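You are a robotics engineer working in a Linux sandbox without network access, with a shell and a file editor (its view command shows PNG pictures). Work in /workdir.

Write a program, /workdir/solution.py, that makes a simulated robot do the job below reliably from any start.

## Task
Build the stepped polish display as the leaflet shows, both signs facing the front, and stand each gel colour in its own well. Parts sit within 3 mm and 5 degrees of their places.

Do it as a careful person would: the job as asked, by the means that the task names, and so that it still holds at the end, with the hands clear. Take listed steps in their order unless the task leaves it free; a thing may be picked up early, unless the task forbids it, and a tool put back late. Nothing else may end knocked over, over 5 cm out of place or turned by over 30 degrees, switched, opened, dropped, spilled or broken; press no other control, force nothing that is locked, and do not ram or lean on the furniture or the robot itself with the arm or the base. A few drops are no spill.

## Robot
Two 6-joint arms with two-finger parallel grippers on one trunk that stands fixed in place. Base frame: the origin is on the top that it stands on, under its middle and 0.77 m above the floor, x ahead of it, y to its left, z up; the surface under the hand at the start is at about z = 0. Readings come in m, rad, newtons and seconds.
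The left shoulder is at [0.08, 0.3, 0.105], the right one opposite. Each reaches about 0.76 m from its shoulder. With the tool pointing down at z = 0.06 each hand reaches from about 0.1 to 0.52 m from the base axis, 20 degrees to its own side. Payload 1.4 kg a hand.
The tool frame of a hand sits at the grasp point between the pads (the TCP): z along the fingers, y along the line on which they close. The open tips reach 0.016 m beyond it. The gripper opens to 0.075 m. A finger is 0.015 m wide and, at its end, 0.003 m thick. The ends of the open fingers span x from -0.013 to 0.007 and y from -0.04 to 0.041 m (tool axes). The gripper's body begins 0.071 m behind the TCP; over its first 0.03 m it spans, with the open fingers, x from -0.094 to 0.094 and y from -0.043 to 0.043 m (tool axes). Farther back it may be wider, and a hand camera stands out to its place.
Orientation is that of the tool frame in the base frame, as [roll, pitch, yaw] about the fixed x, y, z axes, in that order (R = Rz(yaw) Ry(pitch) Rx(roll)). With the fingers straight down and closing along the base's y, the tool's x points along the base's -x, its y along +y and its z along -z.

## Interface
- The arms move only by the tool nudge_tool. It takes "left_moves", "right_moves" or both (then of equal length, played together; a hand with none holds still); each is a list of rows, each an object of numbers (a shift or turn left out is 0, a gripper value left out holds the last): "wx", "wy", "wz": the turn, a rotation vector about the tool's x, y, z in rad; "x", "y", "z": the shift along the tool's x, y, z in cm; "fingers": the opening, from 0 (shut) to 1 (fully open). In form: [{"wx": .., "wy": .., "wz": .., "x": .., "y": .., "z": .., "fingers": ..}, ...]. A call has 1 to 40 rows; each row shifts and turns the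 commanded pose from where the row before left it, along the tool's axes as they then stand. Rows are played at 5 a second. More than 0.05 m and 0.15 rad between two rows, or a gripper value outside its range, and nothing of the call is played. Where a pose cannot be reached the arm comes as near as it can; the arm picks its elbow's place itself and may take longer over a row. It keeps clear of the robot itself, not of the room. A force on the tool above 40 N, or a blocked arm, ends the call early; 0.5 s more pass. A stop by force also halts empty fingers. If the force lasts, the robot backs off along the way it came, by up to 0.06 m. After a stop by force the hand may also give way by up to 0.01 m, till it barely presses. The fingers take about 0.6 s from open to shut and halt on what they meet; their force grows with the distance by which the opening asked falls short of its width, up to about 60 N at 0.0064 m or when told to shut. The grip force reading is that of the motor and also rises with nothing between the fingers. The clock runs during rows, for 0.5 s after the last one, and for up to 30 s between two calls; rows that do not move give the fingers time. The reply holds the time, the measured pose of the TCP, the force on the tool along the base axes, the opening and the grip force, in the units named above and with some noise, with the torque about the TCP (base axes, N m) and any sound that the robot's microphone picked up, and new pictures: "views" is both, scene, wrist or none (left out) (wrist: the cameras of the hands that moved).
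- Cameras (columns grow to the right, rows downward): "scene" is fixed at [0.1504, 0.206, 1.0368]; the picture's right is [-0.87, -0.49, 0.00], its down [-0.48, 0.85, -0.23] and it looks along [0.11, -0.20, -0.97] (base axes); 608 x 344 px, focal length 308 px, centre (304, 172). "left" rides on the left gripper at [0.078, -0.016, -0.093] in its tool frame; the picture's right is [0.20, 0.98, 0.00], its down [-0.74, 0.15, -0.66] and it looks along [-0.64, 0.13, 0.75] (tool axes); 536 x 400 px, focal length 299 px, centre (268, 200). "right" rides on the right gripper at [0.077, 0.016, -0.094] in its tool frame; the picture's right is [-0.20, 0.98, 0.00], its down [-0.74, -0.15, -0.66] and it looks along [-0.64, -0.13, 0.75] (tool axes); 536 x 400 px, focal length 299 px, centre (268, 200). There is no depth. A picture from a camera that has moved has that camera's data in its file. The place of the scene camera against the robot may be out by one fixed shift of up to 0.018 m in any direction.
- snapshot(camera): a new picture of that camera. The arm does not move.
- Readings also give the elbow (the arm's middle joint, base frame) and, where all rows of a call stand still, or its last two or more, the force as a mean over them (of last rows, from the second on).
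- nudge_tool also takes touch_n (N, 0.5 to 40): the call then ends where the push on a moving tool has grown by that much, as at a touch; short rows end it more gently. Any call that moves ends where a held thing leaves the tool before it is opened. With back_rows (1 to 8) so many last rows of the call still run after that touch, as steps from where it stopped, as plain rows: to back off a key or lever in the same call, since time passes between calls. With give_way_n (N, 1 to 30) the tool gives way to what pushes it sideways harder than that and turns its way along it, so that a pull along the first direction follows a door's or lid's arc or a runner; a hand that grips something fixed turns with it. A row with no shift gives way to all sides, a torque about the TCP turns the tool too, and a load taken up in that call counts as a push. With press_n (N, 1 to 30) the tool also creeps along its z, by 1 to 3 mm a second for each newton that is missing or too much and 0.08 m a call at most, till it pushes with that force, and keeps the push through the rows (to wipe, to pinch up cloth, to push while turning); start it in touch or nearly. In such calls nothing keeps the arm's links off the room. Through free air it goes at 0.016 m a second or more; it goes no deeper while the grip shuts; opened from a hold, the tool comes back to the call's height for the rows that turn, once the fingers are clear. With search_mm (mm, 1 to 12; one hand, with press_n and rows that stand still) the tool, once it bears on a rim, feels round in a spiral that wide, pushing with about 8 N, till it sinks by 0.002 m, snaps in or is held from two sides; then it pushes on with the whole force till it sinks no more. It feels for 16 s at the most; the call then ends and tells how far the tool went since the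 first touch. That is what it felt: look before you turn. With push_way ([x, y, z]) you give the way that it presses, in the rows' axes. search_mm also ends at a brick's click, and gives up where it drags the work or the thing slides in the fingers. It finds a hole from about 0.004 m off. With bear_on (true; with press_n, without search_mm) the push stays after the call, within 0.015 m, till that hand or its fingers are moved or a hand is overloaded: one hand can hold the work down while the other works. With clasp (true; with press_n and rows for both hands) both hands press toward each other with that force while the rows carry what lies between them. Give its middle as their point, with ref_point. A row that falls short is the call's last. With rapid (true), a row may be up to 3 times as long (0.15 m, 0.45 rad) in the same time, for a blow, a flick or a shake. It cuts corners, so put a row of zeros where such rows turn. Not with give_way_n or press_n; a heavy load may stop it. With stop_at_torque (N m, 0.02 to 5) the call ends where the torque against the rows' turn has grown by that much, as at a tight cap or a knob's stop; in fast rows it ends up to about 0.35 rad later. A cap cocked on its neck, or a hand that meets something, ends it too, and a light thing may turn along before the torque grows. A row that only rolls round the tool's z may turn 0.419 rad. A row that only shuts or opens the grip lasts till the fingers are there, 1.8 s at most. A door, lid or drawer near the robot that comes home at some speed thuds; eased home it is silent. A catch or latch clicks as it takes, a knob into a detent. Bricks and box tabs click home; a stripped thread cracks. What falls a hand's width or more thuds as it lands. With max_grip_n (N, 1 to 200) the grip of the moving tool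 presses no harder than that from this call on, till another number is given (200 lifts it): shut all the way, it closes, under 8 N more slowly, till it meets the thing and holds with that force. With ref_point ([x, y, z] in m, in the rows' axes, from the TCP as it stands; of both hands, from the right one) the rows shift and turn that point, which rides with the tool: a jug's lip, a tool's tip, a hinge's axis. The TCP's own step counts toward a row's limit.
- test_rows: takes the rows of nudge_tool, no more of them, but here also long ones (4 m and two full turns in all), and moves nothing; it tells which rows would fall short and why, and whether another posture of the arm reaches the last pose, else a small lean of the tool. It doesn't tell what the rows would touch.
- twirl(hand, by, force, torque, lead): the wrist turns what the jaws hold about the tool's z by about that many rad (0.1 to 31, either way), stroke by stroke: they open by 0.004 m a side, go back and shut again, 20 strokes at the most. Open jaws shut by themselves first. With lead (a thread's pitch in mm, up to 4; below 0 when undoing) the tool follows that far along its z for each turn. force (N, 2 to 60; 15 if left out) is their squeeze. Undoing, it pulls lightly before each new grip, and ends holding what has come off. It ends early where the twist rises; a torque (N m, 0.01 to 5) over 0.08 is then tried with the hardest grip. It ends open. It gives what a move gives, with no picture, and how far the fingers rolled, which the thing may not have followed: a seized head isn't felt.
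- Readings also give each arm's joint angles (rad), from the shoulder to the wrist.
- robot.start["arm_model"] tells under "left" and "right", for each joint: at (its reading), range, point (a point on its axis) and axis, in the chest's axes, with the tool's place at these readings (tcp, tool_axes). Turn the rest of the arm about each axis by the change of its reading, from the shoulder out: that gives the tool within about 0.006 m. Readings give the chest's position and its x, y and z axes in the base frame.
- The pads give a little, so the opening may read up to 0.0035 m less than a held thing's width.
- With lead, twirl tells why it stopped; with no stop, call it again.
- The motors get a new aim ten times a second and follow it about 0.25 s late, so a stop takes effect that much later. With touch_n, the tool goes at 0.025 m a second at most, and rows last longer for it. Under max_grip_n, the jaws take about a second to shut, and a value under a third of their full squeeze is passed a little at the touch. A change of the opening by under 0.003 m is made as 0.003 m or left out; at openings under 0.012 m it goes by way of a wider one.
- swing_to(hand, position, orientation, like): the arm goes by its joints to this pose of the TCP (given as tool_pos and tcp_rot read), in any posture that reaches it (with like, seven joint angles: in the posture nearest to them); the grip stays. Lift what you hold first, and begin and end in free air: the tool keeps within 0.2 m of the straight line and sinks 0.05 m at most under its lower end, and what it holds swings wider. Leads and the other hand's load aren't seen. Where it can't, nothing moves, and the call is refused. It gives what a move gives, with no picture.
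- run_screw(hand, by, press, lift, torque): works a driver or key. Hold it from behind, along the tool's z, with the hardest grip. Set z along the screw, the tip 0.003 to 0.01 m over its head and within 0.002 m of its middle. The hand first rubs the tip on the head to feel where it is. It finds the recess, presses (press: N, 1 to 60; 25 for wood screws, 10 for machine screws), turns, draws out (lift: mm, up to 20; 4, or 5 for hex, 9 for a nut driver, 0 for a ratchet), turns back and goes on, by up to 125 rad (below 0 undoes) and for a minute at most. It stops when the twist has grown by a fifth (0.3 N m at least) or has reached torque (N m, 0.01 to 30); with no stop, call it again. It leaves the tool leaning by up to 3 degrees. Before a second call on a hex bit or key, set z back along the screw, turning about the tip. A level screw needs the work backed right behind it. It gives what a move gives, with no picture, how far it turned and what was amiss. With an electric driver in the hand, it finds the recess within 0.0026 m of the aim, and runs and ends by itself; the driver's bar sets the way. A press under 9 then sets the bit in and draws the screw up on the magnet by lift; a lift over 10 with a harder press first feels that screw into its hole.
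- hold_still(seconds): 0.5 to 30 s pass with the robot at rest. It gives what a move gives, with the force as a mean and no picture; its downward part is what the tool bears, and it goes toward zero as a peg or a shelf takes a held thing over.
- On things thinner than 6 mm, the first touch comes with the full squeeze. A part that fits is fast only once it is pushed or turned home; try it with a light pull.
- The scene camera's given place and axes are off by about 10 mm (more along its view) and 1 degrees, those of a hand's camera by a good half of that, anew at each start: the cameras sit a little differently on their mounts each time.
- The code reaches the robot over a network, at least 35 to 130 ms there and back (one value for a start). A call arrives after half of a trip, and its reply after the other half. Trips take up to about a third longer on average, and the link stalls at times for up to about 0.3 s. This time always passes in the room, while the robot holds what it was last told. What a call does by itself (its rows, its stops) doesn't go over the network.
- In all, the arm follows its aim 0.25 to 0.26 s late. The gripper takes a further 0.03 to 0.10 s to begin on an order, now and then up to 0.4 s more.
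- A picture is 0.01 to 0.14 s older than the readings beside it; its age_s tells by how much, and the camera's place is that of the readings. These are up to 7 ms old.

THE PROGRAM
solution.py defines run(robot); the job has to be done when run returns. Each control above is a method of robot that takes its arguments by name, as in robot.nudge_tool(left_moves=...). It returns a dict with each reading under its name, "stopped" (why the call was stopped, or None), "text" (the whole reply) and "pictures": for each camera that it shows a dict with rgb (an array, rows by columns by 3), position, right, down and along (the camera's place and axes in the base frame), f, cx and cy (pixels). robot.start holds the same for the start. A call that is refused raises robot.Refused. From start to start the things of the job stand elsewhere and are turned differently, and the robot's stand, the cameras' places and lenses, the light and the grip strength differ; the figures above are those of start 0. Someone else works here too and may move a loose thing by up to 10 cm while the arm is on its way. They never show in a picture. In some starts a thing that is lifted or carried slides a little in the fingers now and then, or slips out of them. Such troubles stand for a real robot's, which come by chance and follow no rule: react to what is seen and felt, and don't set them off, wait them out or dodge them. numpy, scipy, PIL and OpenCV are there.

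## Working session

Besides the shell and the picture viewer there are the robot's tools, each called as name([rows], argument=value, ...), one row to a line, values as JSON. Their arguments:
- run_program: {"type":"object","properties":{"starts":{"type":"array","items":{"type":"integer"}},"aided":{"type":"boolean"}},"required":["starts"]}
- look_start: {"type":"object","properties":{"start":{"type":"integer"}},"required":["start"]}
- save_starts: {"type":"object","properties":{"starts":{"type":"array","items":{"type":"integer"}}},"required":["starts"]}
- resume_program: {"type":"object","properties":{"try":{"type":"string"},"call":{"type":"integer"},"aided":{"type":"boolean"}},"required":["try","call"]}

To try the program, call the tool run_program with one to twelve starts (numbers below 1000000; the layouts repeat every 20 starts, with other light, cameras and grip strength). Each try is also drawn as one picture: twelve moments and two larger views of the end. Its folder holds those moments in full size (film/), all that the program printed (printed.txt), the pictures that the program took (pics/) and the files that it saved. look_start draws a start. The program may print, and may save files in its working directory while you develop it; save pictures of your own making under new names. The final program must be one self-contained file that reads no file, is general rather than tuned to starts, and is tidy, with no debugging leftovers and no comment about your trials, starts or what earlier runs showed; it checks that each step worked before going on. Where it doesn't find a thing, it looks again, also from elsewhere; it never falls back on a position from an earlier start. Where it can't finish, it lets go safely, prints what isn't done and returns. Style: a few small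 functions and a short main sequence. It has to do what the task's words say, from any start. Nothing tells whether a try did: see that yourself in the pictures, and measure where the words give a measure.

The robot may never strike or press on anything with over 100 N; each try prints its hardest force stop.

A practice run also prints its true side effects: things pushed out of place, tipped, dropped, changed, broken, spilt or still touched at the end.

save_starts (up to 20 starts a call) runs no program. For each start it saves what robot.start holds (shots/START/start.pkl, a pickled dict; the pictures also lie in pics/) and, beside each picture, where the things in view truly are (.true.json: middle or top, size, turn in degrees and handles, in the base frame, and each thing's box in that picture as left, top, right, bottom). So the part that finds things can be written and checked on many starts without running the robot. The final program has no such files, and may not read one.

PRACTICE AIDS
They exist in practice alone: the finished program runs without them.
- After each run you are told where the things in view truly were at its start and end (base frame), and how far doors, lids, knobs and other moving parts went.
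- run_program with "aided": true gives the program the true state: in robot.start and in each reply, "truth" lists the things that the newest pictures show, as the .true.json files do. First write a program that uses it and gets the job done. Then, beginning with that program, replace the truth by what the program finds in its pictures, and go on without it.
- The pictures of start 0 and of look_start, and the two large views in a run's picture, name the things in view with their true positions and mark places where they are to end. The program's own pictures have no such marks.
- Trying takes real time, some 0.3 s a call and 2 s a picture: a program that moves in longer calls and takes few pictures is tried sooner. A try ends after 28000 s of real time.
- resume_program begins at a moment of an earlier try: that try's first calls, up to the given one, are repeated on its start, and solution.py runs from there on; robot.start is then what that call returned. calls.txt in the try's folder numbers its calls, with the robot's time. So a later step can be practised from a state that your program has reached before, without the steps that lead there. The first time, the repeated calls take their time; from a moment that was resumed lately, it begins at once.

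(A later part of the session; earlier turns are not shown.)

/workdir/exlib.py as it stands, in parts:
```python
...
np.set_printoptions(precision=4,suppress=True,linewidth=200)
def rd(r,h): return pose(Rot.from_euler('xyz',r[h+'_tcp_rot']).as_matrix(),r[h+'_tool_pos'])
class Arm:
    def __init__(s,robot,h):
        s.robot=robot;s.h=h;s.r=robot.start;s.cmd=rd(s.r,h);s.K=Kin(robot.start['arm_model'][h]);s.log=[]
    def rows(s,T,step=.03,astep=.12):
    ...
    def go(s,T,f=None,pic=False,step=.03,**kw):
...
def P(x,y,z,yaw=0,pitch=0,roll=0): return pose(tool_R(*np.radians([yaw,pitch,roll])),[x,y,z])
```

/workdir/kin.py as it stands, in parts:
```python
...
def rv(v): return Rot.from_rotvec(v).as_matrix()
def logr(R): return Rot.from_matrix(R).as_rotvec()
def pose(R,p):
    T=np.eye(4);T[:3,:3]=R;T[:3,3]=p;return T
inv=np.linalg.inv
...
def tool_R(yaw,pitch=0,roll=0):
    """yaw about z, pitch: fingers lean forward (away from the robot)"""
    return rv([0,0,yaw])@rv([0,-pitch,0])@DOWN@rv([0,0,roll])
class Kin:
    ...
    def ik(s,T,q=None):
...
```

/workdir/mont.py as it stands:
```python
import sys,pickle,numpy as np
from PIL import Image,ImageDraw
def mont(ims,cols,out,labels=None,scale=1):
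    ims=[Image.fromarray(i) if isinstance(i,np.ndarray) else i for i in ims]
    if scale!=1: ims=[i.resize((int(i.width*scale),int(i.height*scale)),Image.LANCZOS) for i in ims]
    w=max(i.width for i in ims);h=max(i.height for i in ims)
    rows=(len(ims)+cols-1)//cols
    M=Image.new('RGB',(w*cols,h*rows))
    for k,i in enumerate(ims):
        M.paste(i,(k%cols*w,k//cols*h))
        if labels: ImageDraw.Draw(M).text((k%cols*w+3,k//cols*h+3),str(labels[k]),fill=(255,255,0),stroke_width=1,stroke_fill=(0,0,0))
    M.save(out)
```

View /workdir/v/c.png

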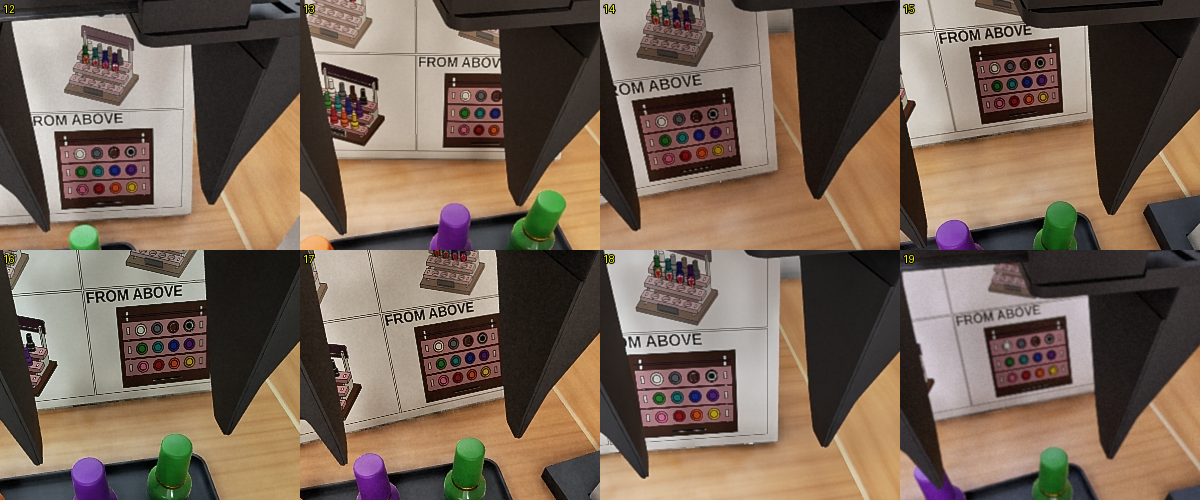

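```bash
cd /workdir; cat >> exlib.py <<'E'
def campose(p): return pose(np.array([p['right'],p['down'],p['along']]).T,p['position'])
def lookat(A,tgt,dist,yaw,pitch,uv=(268,130)):
    C=inv(rd(A.robot.start,A.h))@campose(A.robot.start['pictures'][A.h])
    R=tool_R(*np.radians([yaw,pitch]));d=np.array([(uv[0]-268)/299.4,(uv[1]-200)/299.4,1]);d*=dist/np.linalg.norm(d)
    return pose(R,np.array(tgt)-R@(C[:3,:3]@d+C[:3,3]))
def shot(A,T,tag,f=None):
    q=np.array(A.r[A.h+'_joint angles'])[[0,1,3,4,5,6]]
    q,m=A.K.ik(T,q)
    if m<0.02: print('SKIP',tag,T[:3,3],m);return
    print(tag,T[:3,3],end=' ');A.go(T,f,pic=True,step=.04)
    A.log[-1]['tag']=tag;A.log[-1]['read']={k:v for k,v in A.r.items() if k!='pictures'}
E
cat > ex1.py <<'E'
def run(robot):
    R=Arm(robot,'right');L=Arm(robot,'left')
    tr=robot.start['truth'];B=[t for t in tr if t['name']=='display base'][0]['centre']
    R.go(P(.34,-.27,.2,0,20))
    for f in (1,.66,.33,0): shot(R,P(.30,-.2,.28,10,50),'fing',f)
    R.go(P(.28,-.2,.2,30,20),1)
    for yaw,pitch,d in [(50,10,.33),(50,0,.28),(20,0,.28),(80,0,.28),(110,0,.28),(140,-20,.28),(160,-35,.3),(160,-35,.2),(90,0,.2),(50,0,.2),(0,0,.2),(-30,0,.25),(50,25,.3),(30,30,.25)]:
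        shot(R,lookat(R,B,d,yaw,pitch,(268,150)),'base')
    R.go(P(.25,-.2,.2,30,20),1)
    for t in ([.29,-.22,.04],):
        for yaw,pitch,d in [(10,5,.3),(10,0,.22),(110,-25,.28)]:
            shot(R,lookat(R,t,d,yaw,pitch,(268,120)),'bottles')
    R.go(P(.25,-.2,.2,0,20),1)
    for yaw,pitch,d in [(-70,10,.3),(-60,20,.28),(-70,5,.24)]:
        shot(R,lookat(R,[.29,-.362,.08],d,yaw,pitch,(268,110)),'panel')
    R.go(P(.22,-.3,.24,-20,25),1)
    for yaw,pitch,d in [(-10,15,.3),(-35,15,.3)]:
        shot(R,lookat(R,[.29,-.40,.08],d,yaw,pitch,(268,110)),'panel')
    R.go(P(.25,-.28,.22,0,20),1)
    for f in (1,.66,.33,0): shot(L,P(.35,.25,.2,-10,20),'fing',f)
    L.go(P(.3,.3,.15,0,5),1)
    for yaw,pitch,d in [(0,0,.27),(0,0,.18),(-110,-30,.25),(-110,-30,.18),(-50,0,.2)]:
        shot(L,lookat(L,[.27,.316,.028],d,yaw,pitch,(268,110)),'shelf')
    for yaw,pitch,d in [(0,10,.17),(-30,10,.17)]:
        shot(L,lookat(L,[.381,.318,.03],d,yaw,pitch,(268,140)),'price')
    for yaw,pitch,d in [(-50,10,.33),(-50,0,.28),(-20,0,.28),(-80,0,.28),(-110,0,.28),(-140,-20,.28),(-160,-35,.3),(-160,-35,.2),(-90,0,.2),(-50,0,.2),(0,0,.2),(30,0,.25),(-50,25,.3),(-30,30,.25)]:
        shot(L,lookat(L,B,d,yaw,pitch,(268,150)),'base')
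    pickle.dump((robot.start,R.log,L.log),open('log.pkl','wb'))
E
cat kin.py exlib.py ex1.py > solution.py
```

```text
(no output)
```

run_program(starts=[10], aided=true)

```text
start 10: the program ran to its end; ended at 92 s after 79 calls; force stops 0; side effects: none; picture: runs/004_start10/film.png
truly, at the start (base frame, m): display base middle [0.293, 0.039, 0.008], turned -80.0 degrees; header sign middle [0.282, -0.462, 0.029], turned 179.0 degrees; price sign middle [0.381, 0.318, 0.022], turned -89.0 degrees; bottle shelf middle [0.176, 0.319, 0.02], turned -88.0 degrees; bottle shelf middle [0.249, 0.317, 0.02], turned -90.0 degrees; bottle shelf middle [0.322, 0.314, 0.02], turned -89.0 degrees; side panel middle [0.291, -0.412, 0.087], turned -91.0 degrees; side panel middle [0.292, -0.362, 0.087], turned -91.0 degrees; pink gel polish middle [0.313, -0.225, 0.04], turned 7.0 degrees; red gel polish middle [0.188, -0.272, 0.04], turned -90.0 degrees; orange gel polish middle [0.356, -0.167, 0.04], turned -173.0 degrees; yellow gel polish middle [0.246, -0.214, 0.04], turned -90.0 degrees; green gel polish middle [0.362, -0.272, 0.04], turned -90.0 degrees; teal gel polish middle [0.188, -0.156, 0.04], turned -90.0 degrees; blue gel polish middle [0.24, -0.259, 0.04], turned 104.0 degrees; purple gel polish middle [0.362, -0.214, 0.04], turned -90.0 degrees
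truly, at the end (base frame, m): display base middle [0.293, 0.039, 0.008], turned -80.0 degrees; header sign middle [0.282, -0.462, 0.029], turned 179.0 degrees; price sign middle [0.381, 0.318, 0.022], turned -89.0 degrees; bottle shelf middle [0.176, 0.319, 0.02], turned -88.0 degrees; bottle shelf middle [0.249, 0.317, 0.02], turned -90.0 degrees; bottle shelf middle [0.322, 0.314, 0.02], turned -89.0 degrees; side panel middle [0.291, -0.412, 0.087], turned -91.0 degrees; side panel middle [0.292, -0.362, 0.087], turned -91.0 degrees; pink gel polish middle [0.313, -0.225, 0.04], turned 7.0 degrees; red gel polish middle [0.188, -0.272, 0.04], turned -90.0 degrees; orange gel polish middle [0.356, -0.167, 0.04], turned -173.0 degrees; yellow gel polish middle [0.246, -0.214, 0.04], turned -90.0 degrees; green gel polish middle [0.362, -0.272, 0.04], turned -90.0 degrees; teal gel polish middle [0.188, -0.156, 0.04], turned -90.0 degrees; blue gel polish middle [0.24, -0.259, 0.04], turned 104.0 degrees; purple gel polish middle [0.362, -0.214, 0.04], turned -90.0 degrees
r mm [ 0.282  -1.2546  1.7932] deg [-0.0913  0.0002 -0.2058] F [-0.3, 0.2, 0.6] None
shelf [0.25   0.2731 0.1555] left t 51.8 err mm [-0.2963  0.9121 -0.5982] deg [-0.2208 -0.0044  0.2564] F [0.2, 0.3, -1.8] None
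shelf [0.258  0.2781 0.0861] left t 53.2 err mm [-0.5735 -0.1199  0.8581] deg [-0.4671 -0.1794 -0.0005] F [0.6, -0.3, 0.3] None
shelf [0.2682 0.3181 0.1164] left t 56.2 err mm [0.1609 0.7944 0.2667] deg [-0.1098 -0.0473 -0.397 ] F [-0.1, 0.1, -0.8] None
price [0.3671 0.3176 0.0822] left t 58.8 err mm [-1.3987 -1.0013  1.0971] deg [-0.3151  0.2033 -0.3755] F [-0.4, -0.3, 0.6] None
price [0.3688 0.3246 0.0822] left t 60.8 err mm [0.0383 0.1946 0.8971] deg [-0.0788 -0.3162  0.0164] F [0.6, -0.4, 0.5] None
base [0.2004 0.1211 0.1767] left t 63.4 err mm [-0.2021  0.3964 -0.0681] deg [-0.1738 -0.1019 -0.1164] F [1.3, -0.5, 0.3] None
base [0.2409 0.081  0.1528] left t 64.8 err mm [-1.5214 -0.7853 -0.7576] deg [ 0.0007 -0.2682  0.0044] F [-0.8, 1.8, -0.2] None
base [0.2269 0.0493 0.1528] left t 66.8 err mm [-0.306   1.7789  1.1424] deg [-0.0466 -0.2269 -0.0874] F [-0.7, 0.3, -0.8] None
base [0.2689 0.1014 0.1528] left t 69.5 err mm [-0.6913 -0.3996 -1.1576] deg [ 0.2979 -0.0403 -0.0764] F [-0.2, 0.8, -0.6] None
base [0.3033 0.1051 0.1528] left t 71.5 err mm [-1.3211 -0.394   0.6424] deg [ 0.1453 -0.2717  0.1296] F [-0.3, 0.5, 1.6] None
base [0.294  0.0567 0.1665] left t 73.7 err mm [-0.8261  1.7903  1.0228] deg [-0.2242 -0.0345  0.3233] F [-1.0, 0.8, -0.2] None
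base [0.2591 0.0426 0.1841] left t 75.5 err mm [ 0.0245  0.6767 -1.0671] deg [-0.0235 -0.0168  0.2632] F [0.3, -1.6, 0.7] None
base [0.2691 0.0351 0.0849] left t 77.1 err mm [-1.2394 -0.708   1.3337] deg [-0.5478 -0.0882  0.1314] F [-1.6, -0.3, 0.6] None
base [0.2885 0.0636 0.0846] left t 80.5 err mm [-0.8964  0.1684 -1.4892] deg [ 0.5153 -0.093  -0.3898] F [0.5, -0.5, 0.1] None
base [0.2737 0.055  0.0846] left t 82.7 err mm [-0.4172 -0.0741  0.6108] deg [-0.286  -0.2833 -0.2249] F [0.4, -0.5, 0.6] None
base [0.2684 0.0345 0.0846] left t 85.2 err mm [-0.4684  0.1036 -1.4892] deg [-0.0228  0.1147 -0.4923] F [-0.9, 0.2, 0.3] None
base [0.2544 0.0054 0.1272] left t 87.2 err mm [ 0.2492  1.3789 -1.1945] deg [ 0.0221  0.1448 -0.2869] F [0.5, 0.1, -0.3] None
base [0.1933 0.1344 0.1226] left t 90.8 err mm [0.8606 0.1769 0.832 ] deg [ 0.0796 -0.2442 -0.1137] F [-0.2, -1.0, 0.0] None
base [0.1988 0.0821 0.0861] left t 92.4 err mm [0.186  0.8865 2.1049] deg [-0.0798 -0.1789  0.1266] F [-0.2, -0.2, 0.6] None
```

```bash
cd /workdir; grep SKIP runs/004_start10/printed.txt; python3 -c "
from mont import *
S,R,L=pickle.load(open('runs/004_start10/log.pkl','rb'))
g=lambda l:list(l['pictures'].values())[0]['rgb']
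print([(i,l['tag']) for i,l in enumerate(R)],[(i,l['tag']) for i,l in enumerate(L)])
A=[(('R%d'%i),g(l)) for i,l in enumerate(R) if l['tag'] in('panel','bottles')]+[(('L%d'%i),g(l)) for i,l in enumerate(L) if l['tag'] in('shelf','price')]
mont([a[1] for a in A],4,'v/a.png',[a[0] for a in A],.9)
A=[(('R%d'%i),g(l)) for i,l in enumerate(R) if l['tag'] in('base','fing')]
mont([a[1] for a in A],6,'v/b.png',[a[0] for a in A],.5)
"
```

```text
SKIP base [ 0.2408 -0.0034  0.1542] -0.022848770389351847
SKIP base [0.2266 0.0284 0.1542] -0.051446891471982115
SKIP base [ 0.269  -0.0238  0.1542] -0.011192402226886555
SKIP base [ 0.3036 -0.0274  0.1542] -0.01670358309425901
SKIP base [0.294  0.0215 0.168 ] -0.18106770797122107
SKIP base [0.2586 0.0357 0.1855] -0.03253614568319141
SKIP base [0.2539 0.0725 0.1286] 0.011626774541158236
SKIP bottles [ 0.2224 -0.222   0.2119] -0.08075550838269274
SKIP bottles [ 0.2729 -0.1962  0.2024] -0.1745634094163273
SKIP panel [ 0.2721 -0.2895  0.2507] -0.2649472766680727
SKIP panel [ 0.251  -0.2818  0.2209] -0.1058150458651339
SKIP panel [ 0.2824 -0.3326  0.2042] -0.06607588769125394
SKIP panel [ 0.2039 -0.3767  0.2436] -0.10504613046822042
SKIP panel [ 0.2218 -0.3425  0.2436] -0.10245736864825239
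SKIP shelf [0.239  0.3102 0.1802] -0.014481507367566815
[(0, 'fing'), (1, 'fing'), (2, 'fing'), (3, 'fing'), (4, 'base'), (5, 'base'), (6, 'base'), (7, 'base'), (8, 'base'), (9, 'base'), (10, 'base'), (11, 'bottles')] [(0, 'fing'), (1, 'fing'), (2, 'fing'), (3, 'fing'), (4, 'shelf'), (5, 'shelf'), (6, 'shelf'), (7, 'shelf'), (8, 'price'), (9, 'price'), (10, 'base'), (11, 'base'), (12, 'base'), (13, 'base'), (14, 'base'), (15, 'base'), (16, 'base'), (17, 'base'), (18, 'base'), (19, 'base'), (20, 'base'), (21, 'base'), (22, 'base'), (23, 'base')]
```

View /workdir/v/a.png

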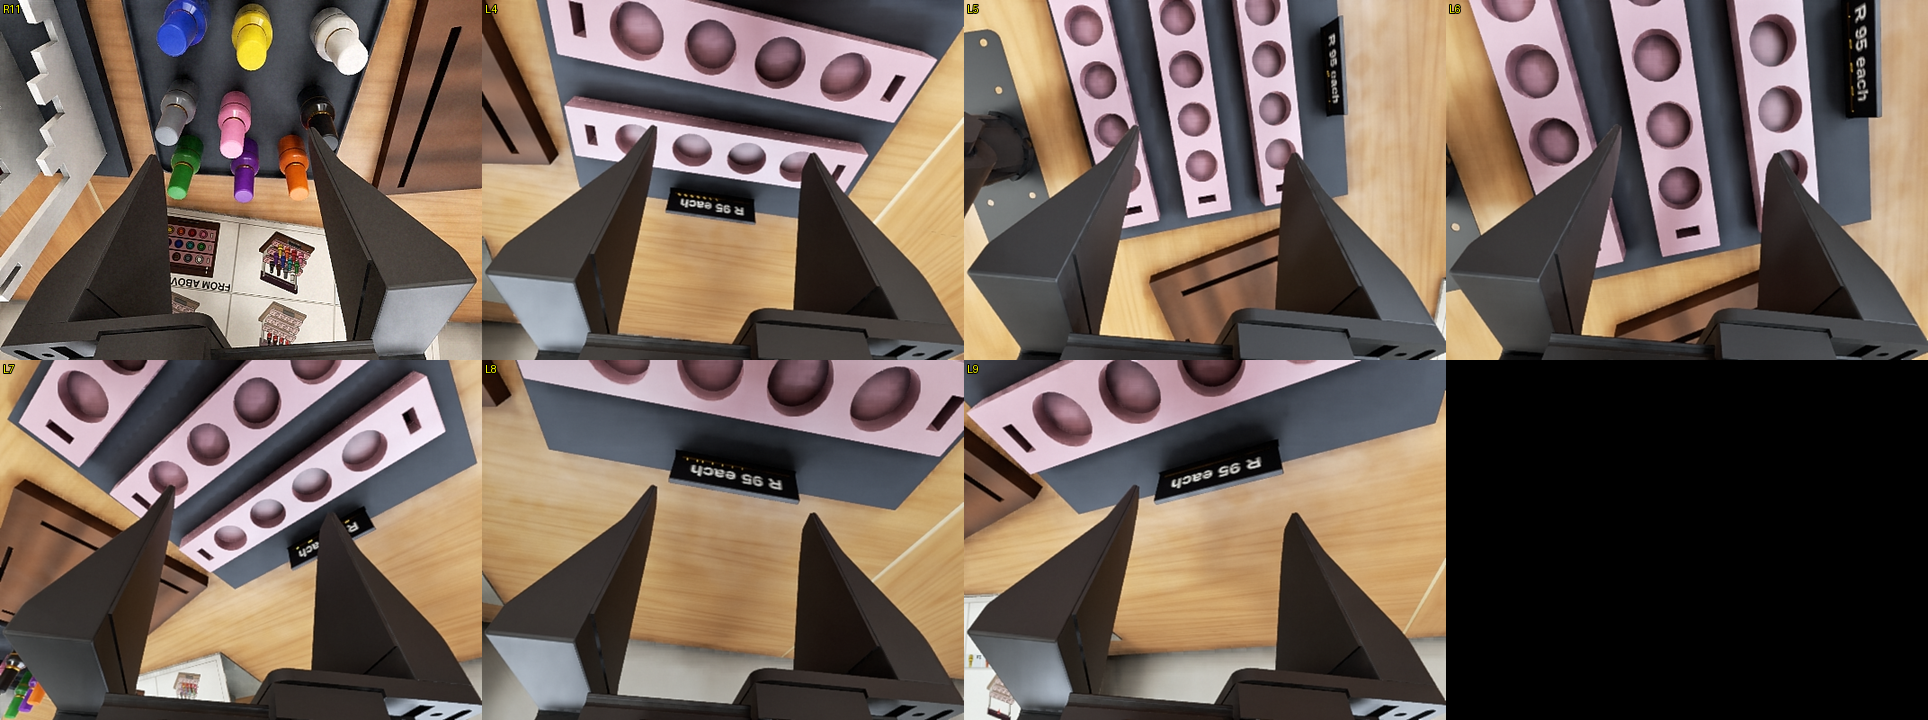

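View /workdir/v/b.png

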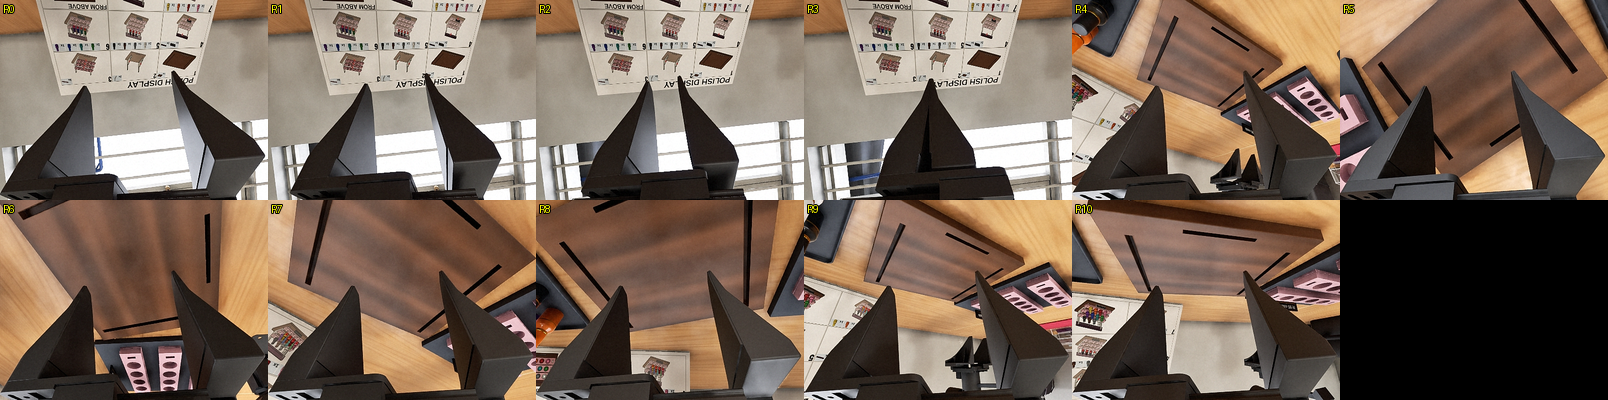

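```bash
cd /workdir; cat > meas.py <<'E'
import cv2,pickle,numpy as np
from kin import *
from mont import mont
np.set_printoptions(precision=3,suppress=True,linewidth=200)
def campose(p): 
    u,_,vt=np.linalg.svd(np.array([p['right'],p['down'],p['along']]).T);return pose(u@vt,p['position'])
def rd(r,h): return pose(Rot.from_euler('xyz',r[h+'_tcp_rot']).as_matrix(),r[h+'_tool_pos'])
def pic(l): return list(l['pictures'].values())[0]
def proj(P,f=299.4): return P[...,:2]/P[...,2:]*f+[267.5,199.5]
def tf(T,P): return P@T[:3,:3].T+T[:3,3]
def rectify(rgb,T,x0,x1,y0,y1,z,s):
    X,Y=np.meshgrid(np.arange(x0,x1,s),np.arange(y1,y0,-s))
    uv=proj(tf(T,np.dstack([X,Y,X*0+z]))).astype(np.float32)
    return cv2.remap(rgb,uv[...,0],uv[...,1],cv2.INTER_CUBIC)
def zoom(rgb,x0,y0,x1,y1,s,grid=10):
    im=cv2.resize(rgb[y0:y1,x0:x1],None,fx=s,fy=s,interpolation=cv2.INTER_CUBIC).copy()
    for x in range((x0+grid-1)//grid*grid,x1,grid):
        X=int((x-x0+.5)*s);cv2.line(im,(X,0),(X,6),(0,255,0),1)
        if x%(2*grid)==0:cv2.putText(im,str(x),(X-10,18),0,.4,(0,255,0),1)
    for y in range((y0+grid-1)//grid*grid,y1,grid):
        Y=int((y-y0+.5)*s);cv2.line(im,(0,Y),(6,Y),(0,255,0),1)
        if y%(2*grid)==0:cv2.putText(im,str(y),(8,Y+4),0,.4,(0,255,0),1)
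    return im
E
python3 -c "
from meas import *
S,R,L=pickle.load(open('runs/004_start10/log.pkl','rb'))
mont([pic(l)['rgb'] for l in L[10:]],5,'v/a.png',list(range(10,24)),.6)
mont([pic(l)['rgb'] for l in [R[0],R[3],L[0],L[3]]],4,'v/b.png')
"
```

```text
(no output)
```

View /workdir/v/a.png

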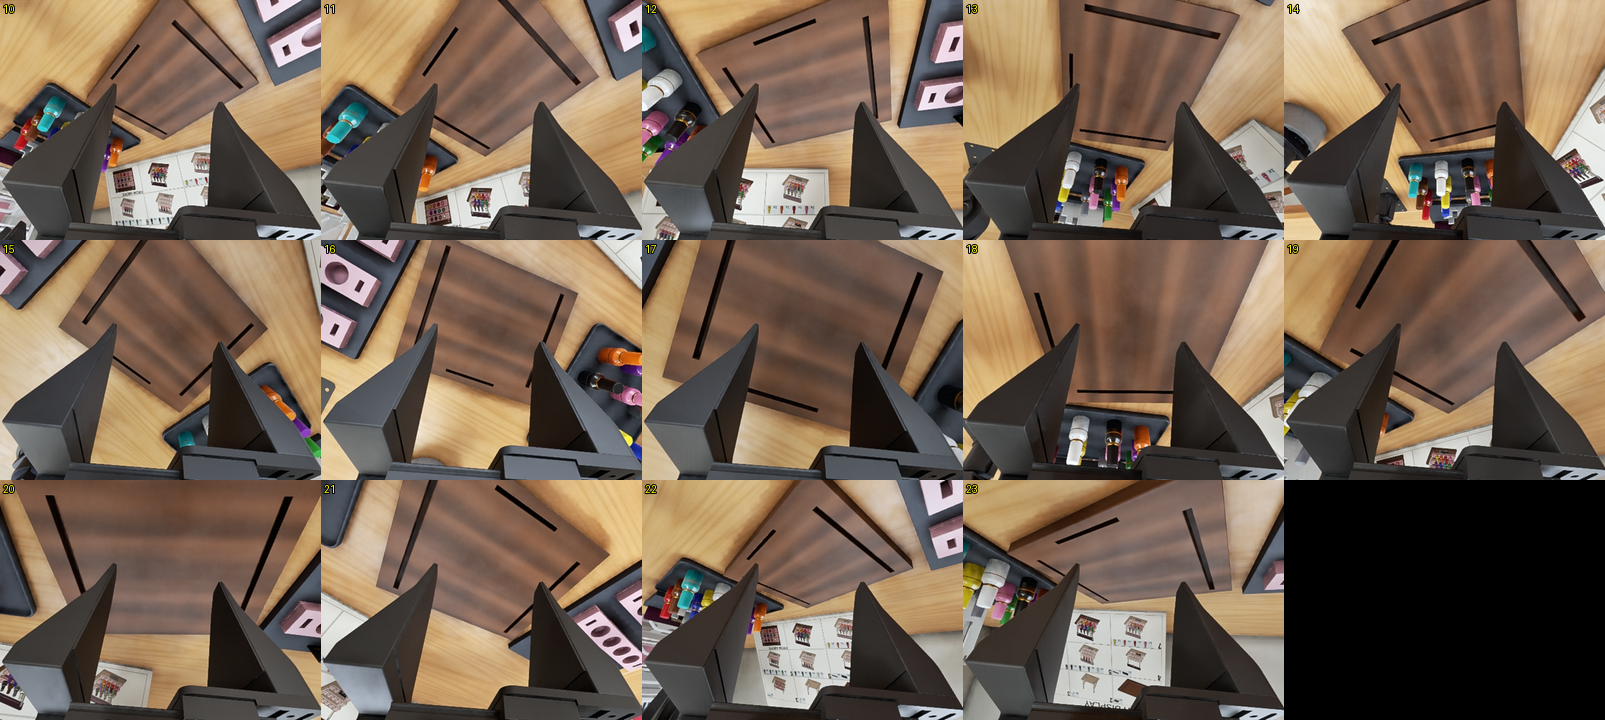

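```bash
cd /workdir; python3 -c "
from meas import *
S,R,L=pickle.load(open('runs/004_start10/log.pkl','rb'))
B=pose(rv([0,0,np.radians(-80)]),[.293,.039,0])
ims=[rectify(pic(l)['rgb'],inv(campose(pic(l)))@B,-.15,.15,-.13,.13,.016,.0005) for l in (L[12],L[10],R[4])]
mont(ims,3,'v/a.png')
mont([zoom(pic(l)['rgb'],0,120,536,400,1.5,20) for l in [R[0],R[3],L[0],L[3]]],2,'v/b.png')
"
```

```text
(no output)
```

View /workdir/v/a.png

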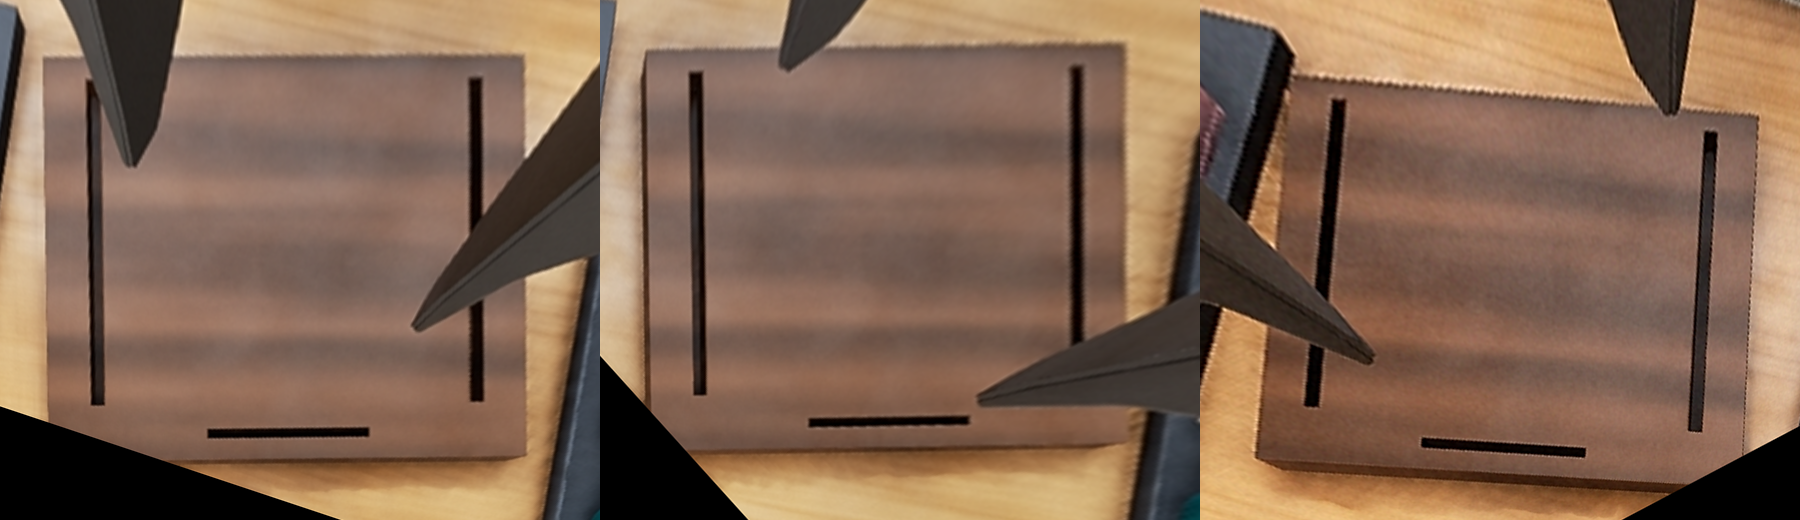

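View /workdir/v/b.png

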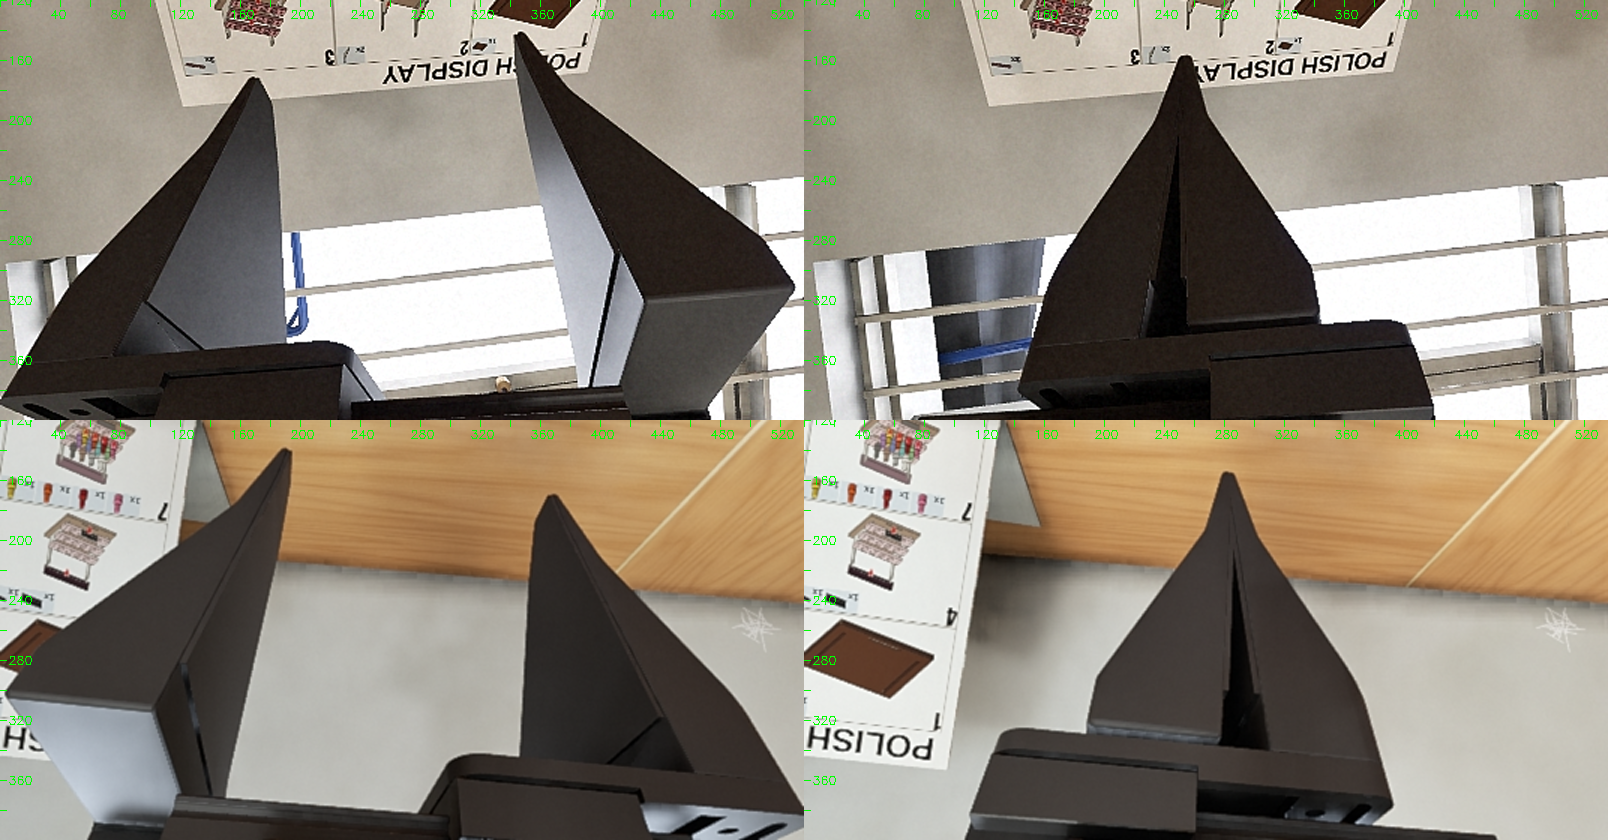

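```bash
cd /workdir; cat > fit0.py <<'E'
from meas import *
from scipy.optimize import least_squares
def lines(polys,ns):
    """polys: list of (a,b) segments; ns: samples per segment"""
    P=[];Tn=[]
    for (a,b),n in zip(polys,ns):
        a=np.array(a,float);b=np.array(b,float);t=(np.arange(n)+.5)/n
        t=.5+(t-.5)*max(.3,1-.002/np.linalg.norm(b-a))
        P.append(a+t[:,None]*(b-a));Tn.append(np.tile((b-a)/np.linalg.norm(b-a),(n,1)))
    return np.vstack(P),np.vstack(Tn)
def loop(v): return [(v[i],v[(i+1)%len(v)]) for i in range(len(v))]
def rect(cx,cy,w,h,z): return loop([(cx-w/2,cy-h/2,z),(cx+w/2,cy-h/2,z),(cx+w/2,cy+h/2,z),(cx-w/2,cy+h/2,z)])
def circ(cx,cy,r,z,n=32): return loop([(cx+r*1.003*np.cos(a),cy+r*1.003*np.sin(a),z) for a in np.arange(n)*2*np.pi/n])
def hidden(P,eye,boxes):
    h=np.zeros(len(P),bool);d=eye-P
    for lo,hi in boxes:
        a=(np.array(lo)+2e-4-P)/d;b=(np.array(hi)-2e-4-P)/d
        t0=np.minimum(a,b).max(1);t1=np.maximum(a,b).min(1)
        h|=(t0<t1)&(t1>0)&(t0<1)
    return h
def search(img,uv,nr,L,sig):
    o=np.arange(-L-1.5,L+1.6,.5);tg=np.stack([-nr[:,1],nr[:,0]],1)
    pr=0
    for k in (-1.2,0,1.2):
        q=(uv[:,None]+o[None,:,None]*nr[:,None]+k*tg[:,None]).astype(np.float32)
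        pr=pr+cv2.remap(img,q[...,0],q[...,1],cv2.INTER_CUBIC,borderMode=cv2.BORDER_REPLICATE)/3
    g=np.linalg.norm(pr[:,2:]-pr[:,:-2],axis=2);o=o[1:-1]
    pk=(g[:,1:-1]>=g[:,2:])&(g[:,1:-1]>g[:,:-2])
    sc=pk*np.sqrt(g[:,1:-1])*np.exp(-.5*(o[1:-1]/sig)**2)
    j=sc.argmax(1)+1;i=np.arange(len(uv))
    a,b,c=g[i,j-1],g[i,j],g[i,j+1]
    d=o[j]+.25*(a-c)/np.minimum(a-2*b+c,-1e-6)
    return d,np.where(sc.max(1)>0,b,0)
def prep(rgb): return cv2.GaussianBlur(rgb.astype(np.float32),(0,0),.7)
def geom(T,P,Tn,boxes,mask):
    Q=tf(T,P);uv=proj(Q);t=proj(tf(T,P+1e-4*Tn))-uv;ln=np.linalg.norm(t,axis=1);t/=ln[:,None]+1e-12
    nr=np.stack([-t[:,1],t[:,0]],1)
    ok=(Q[:,2]>.02)&(uv[:,0]>4)&(uv[:,0]<531)&(uv[:,1]>4)&(uv[:,1]<395)&~hidden(P,inv(T)[:3,3],boxes)
    if mask is not None:
        k=np.clip(np.round(uv),0,[535,399]).astype(int);ok&=mask[k[:,1],k[:,0]]==0
    return uv,nr,ok
def moved(T,x): return T@pose(rv(x[3:]),x[:3])
def refine(img,T,P,Tn,boxes,mask,Ls=(12,12,8,8,5,3,2,2),prior=1):
    for L in Ls:
        uv,nr,ok=geom(T,P,Tn,boxes,mask);uv=uv[ok];nr=nr[ok]
        d,g=search(img,uv,nr,L,L*.7);m=uv+d[:,None]*nr;w=np.clip((g-2)/10,0,1)
        f=lambda x:np.r_[w*((proj(tf(moved(T,x),P[ok]))-m)*nr).sum(1),x*prior*np.r_[[100]*3,[20]*3]]
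        r=least_squares(f,np.zeros(6),loss='cauchy',f_scale=L/5,x_scale=[.001]*3+[.01]*3);T=moved(T,r.x)
    return T,(ok,m,nr,w,r.fun[:-6])
def coarse(img,T,P,Tn,boxes,mask,L=35):
    gx=cv2.Sobel(img,-1,1,0)/8;gy=cv2.Sobel(img,-1,0,1)/8
    G=[np.pad(cv2.GaussianBlur(cv2.dilate(np.minimum(np.linalg.norm(gx*np.cos(a)+gy*np.sin(a),axis=2),15)*(mask==0 if mask is not None else 1),np.ones((3,3))),(0,0),1.5),L) for a in np.arange(8)*np.pi/8]
    best=(-1,)
    for rz in np.radians([-4,-2,0,2,4]):
      for s in (.96,1,1.04):
        U=T.copy();U[:3,:3]=rv([0,0,rz])@T[:3,:3];U[:3,3]*=s
        uv,nr,ok=geom(U,P,Tn,boxes,mask);k=np.round(np.arctan2(nr[:,1],nr[:,0])/np.pi*8).astype(int)%8
        S=sum(G[kk][v:v+2*L+1,u:u+2*L+1] for (u,v),kk in zip(np.round(uv[ok]).astype(int),k[ok]))/ok.sum()
        j=np.unravel_index(S.argmax(),S.shape)
        if S.max()>best[0]: best=(S.max(),pose(rv([-(j[0]-L)/330,(j[1]-L)/330,0]),[0,0,0])@U)
    return best[1]
def draw(rgb,T,P,Tn,boxes,mask,s=2):
    im=cv2.resize(rgb,None,fx=s,fy=s,interpolation=cv2.INTER_CUBIC).copy()
    uv,nr,ok=geom(T,P,Tn,boxes,mask)
    for u in uv[ok]: cv2.circle(im,tuple(np.round(((u+.5)*s-.5)*16).astype(int)),10,(0,255,0),-1,cv2.LINE_AA,4)
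    return im
def openmask(h):
    m=np.zeros((400,536),np.uint8)
    if h=='right': ps=[[(167,172),(172,173),(181,188),(189,345),(230,345),(260,385),(536,370),(536,400),(0,400),(0,380),(55,290),(143,208)],[(345,141),(349,141),(378,179),(509,281),(529,311),(470,400),(392,400),(343,150)]]
    else: ps=[[(189,139),(194,140),(193,165),(150,370),(280,375),(300,342),(536,360),(536,400),(60,400),(3,303),(25,270),(162,178)],[(365,169),(371,169),(398,208),(488,300),(536,378),(346,350),(356,190)]]
    for p in ps: cv2.fillPoly(m,[np.array(p)],1)
    return cv2.dilate(m,np.ones((9,9)))
def bundle(items,model,x0,free,boxes,rounds=3,dist=False):
    """items: [img,T,mask]"""
    x0=np.array(x0,float);ns=[max(1,int(np.linalg.norm(np.subtract(a,b))/.002)) for a,b in model(x0)]
    for _ in range(rounds):
        P,Tn=lines(model(x0),ns);obs=[]
        for it in items:
            it[1],o=refine(it[0],it[1],P,Tn,boxes,it[2],(3,2));obs.append(o)
        def f(v):
            x=x0.copy();x[free]+=v[:len(free)];P,_=lines(model(x),ns);out=[v[:len(free)]*100]
            k1,df,dx,dy=v[-4:]*dist
            for i,(it,(ok,m,nr,w,_r)) in enumerate(zip(items,obs)):
                Q=tf(moved(it[1],v[len(free)+6*i:][:6]),P[ok]);q=Q[:,:2]/Q[:,2:]
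                u=q*(1+k1*(q**2).sum(1,keepdims=True))*299.4*(1+df)+[267.5+dx*300,199.5+dy*300]
                out.append(w*((u-m)*nr).sum(1))
            return np.concatenate(out+[v[-4:]])
        r=least_squares(f,np.zeros(len(free)+6*len(items)+4),loss='cauchy',f_scale=.3,x_scale=.001,max_nfev=15)
        x0[free]+=r.x[:len(free)]
        for i,it in enumerate(items): it[1]=moved(it[1],r.x[len(free)+6*i:][:6])
        print(x0*1e3,'med res',np.median(np.abs(r.fun)),r.x[-4:])
    return x0,lines(model(x0),ns)
E
cat > m1.py <<'E'
from fit0 import *
S,R,L=pickle.load(open('runs/004_start10/log.pkl','rb'))
B=pose(rv([0,0,np.radians(-80)]),[.293,.039,0])
def model(x):
    W,H,sx,sy,sw,sl,py,pw,pl=x
    return rect(0,0,W,H,.016)+rect(sx,sy,sw,sl,.016)+rect(-sx,sy,sw,sl,.016)+rect(0,py,pl,pw,.016)
x0=np.array([240,200,95,9,7,162,-87,5,81])/1e3
boxes=[([-.12,-.1,0],[.12,.1,.016])]
P,Tn=lines(model(x0),[max(1,int(np.linalg.norm(np.subtract(a,b))/.003)) for a,b in model(x0)])
res={}
for h,log in (('left',L),('right',R)):
    items=[];ls=[l for l in log if l['tag']=='base']
    for l in ls:
        img=prep(pic(l)['rgb']);T=inv(campose(pic(l)))@B;m=openmask(h)
        T=coarse(img,T,P,Tn,boxes,m);T,o=refine(img,T,P,Tn,boxes,m);items.append([img,T,m])
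        print(h,(np.abs(o[4])<.7).mean(),len(o[4]))
    x,(P2,T2)=bundle(items,model,x0,list(range(1,9)),boxes)
    bundle([list(i) for i in items],model,x,list(range(1,9)),boxes,1,True)
    for l,it in zip(ls,items):
        C=B@inv(it[1]);C0=campose(pic(l))
        print((C[:3,3]-C0[:3,3])*1e3,np.degrees(logr(C[:3,:3]@C0[:3,:3].T)),l['read'][h+'_joint angles'])
    res[h]=[(l['read'],campose(pic(l)),it[1]) for l,it in zip(ls,items)]
    mont([draw(pic(l)['rgb'],it[1],P2,T2,boxes,it[2],1) for l,it in zip(ls,items)],4,'v/%s.png'%h)
pickle.dump((S['arm_model'],res),open('cal10.pkl','wb'))
E
time python3 m1.py
```

```text
left 0.9744094488188977 508
left 0.9654427645788337 463
left 0.9912472647702407 457
left 0.8314350797266514 439
left 0.9257425742574258 404
left 0.9814814814814815 432
left 0.9886363636363636 440
left 0.9750692520775623 361
left 0.9543726235741445 263
left 0.9726027397260274 365
left 1.0 282
left 0.9773242630385488 441
left 0.9901960784313726 510
left 0.9363817097415507 503
[240.    199.961  95.074   8.072   6.881 161.162 -87.166   4.52   80.944] med res 0.11522643560000989 [0. 0. 0. 0.]
[240.    199.975  95.085   8.065   6.87  161.174 -87.174   4.523  80.985] med res 0.11549279678706621 [0. 0. 0. 0.]
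[240.    199.979  95.086   8.065   6.872 161.174 -87.175   4.523  80.986] med res 0.1150904062355068 [0. 0. 0. 0.]
[240.    199.949  95.079   8.06    6.87  161.156 -87.17    4.511  80.96 ] med res 0.1161948625190138 [0.    0.005 0.    0.004]
[-1.233 -3.58   2.33 ] [-0.161  0.607 -0.927] [0.902, -0.147, 0.0, 1.738, 1.372, 1.576, 0.028]
[-1.052 -4.76   0.331] [-0.41   0.602 -0.93 ] [0.885, 0.215, 0.0, 1.478, 1.445, 1.574, 0.012]
[ 2.412 -2.913  0.63 ] [-0.584  0.5   -0.69 ] [0.904, 0.251, 0.0, 1.428, 1.461, 1.573, 0.553]
[  2.506   4.149 -13.553] [-2.788  0.296 -0.907] [0.845, 0.208, 0.0, 1.491, 1.447, 1.574, -0.552]
[-5.324 -3.783  0.539] [ 0.18   0.622 -0.952] [0.808, 0.218, 0.0, 1.47, 1.452, 1.576, -1.11]
[-6.619 -0.435 -2.76 ] [ 0.477  0.571 -0.322] [1.093, 0.3, 0.0, 1.41, 1.508, 1.911, -1.332]
[-6.942  1.511 -4.292] [ 0.944  0.429 -0.125] [1.325, 0.171, 0.0, 1.63, 1.415, 2.178, -1.438]
[-6.747  1.188 -4.529] [ 0.986  0.459 -0.386] [1.304, 0.262, 0.0, 1.909, 1.019, 2.178, -1.47]
[-3.988 -4.495  0.087] [ 0.192  0.685 -0.913] [0.892, 0.354, 0.0, 1.574, 1.218, 1.578, -0.686]
[ 0.008 -4.855  0.338] [-0.299  0.726 -0.996] [0.857, 0.374, 0.0, 1.536, 1.225, 1.571, -0.019]
[ 3.248 -2.303  0.684] [-0.577  0.423 -0.984] [0.812, 0.372, 0.0, 1.548, 1.223, 1.569, 0.803]
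[4.733 0.599 0.498] [-0.58   0.108 -0.68 ] [0.86, 0.332, 0.0, 1.433, 1.379, 1.569, 1.379]
[-2.15  -2.774  3.049] [ 0.098  0.258 -1.353] [0.895, -0.475, 0.0, 2.206, 0.972, 1.583, 0.017]
[-0.034 -1.816  2.086] [ 0.151  0.317 -1.236] [1.1, -0.325, 0.0, 2.274, 0.738, 1.848, 0.511]
right 0.9227722772277228 505
right 0.9790419161676647 334
right 0.9719626168224299 321
right 0.962059620596206 369
right 0.9841772151898734 316
right 0.945631067961165 515
right 0.9676767676767677 495
[240.    200.017  95.05    8.154   7.244 161.423 -87.016   4.969  81.466] med res 0.11221270140778199 [0. 0. 0. 0.]
[240.    200.044  95.063   8.144   7.253 161.425 -87.031   4.973  81.455] med res 0.1044009482447282 [0. 0. 0. 0.]
[240.    200.049  95.066   8.143   7.254 161.426 -87.034   4.97   81.466] med res 0.10412039869789161 [0. 0. 0. 0.]
[240.    200.109  95.098   8.121   7.249 161.49  -87.078   4.976  81.45 ] med res 0.10290643100855312 [ 0.002  0.002 -0.     0.005]
[10.511  5.771  2.022] [-1.467 -1.6    2.93 ] [1.059, 0.096, 0.0, 1.499, 1.37, 1.602, 0.183]
[-6.083  7.387  3.054] [-1.677 -1.544  2.975] [1.351, 0.562, 0.0, 1.485, 1.196, 2.173, -1.407]
[-0.594  7.303  2.123] [-1.025 -2.288  3.542] [1.004, 0.625, 0.0, 1.162, 1.36, 1.574, -0.567]
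[-0.245  5.434 -0.93 ] [-1.303 -2.452  3.481] [0.976, 0.648, 0.0, 1.114, 1.377, 1.571, 0.096]
[-0.629  3.544 -4.398] [-1.789 -2.164  3.443] [0.937, 0.63, 0.0, 1.152, 1.367, 1.573, 0.935]
[0.572 4.395 0.247] [-1.852 -3.365  1.997] [1.093, -0.204, 0.0, 2.026, 0.897, 1.667, 0.208]
[ 1.522  3.272 -0.53 ] [-2.319 -3.086  1.91 ] [1.22, -0.026, 0.0, 2.028, 0.728, 1.897, 0.623]
real	0m22.925s
user	0m35.802s
sys	0m0.475s
```

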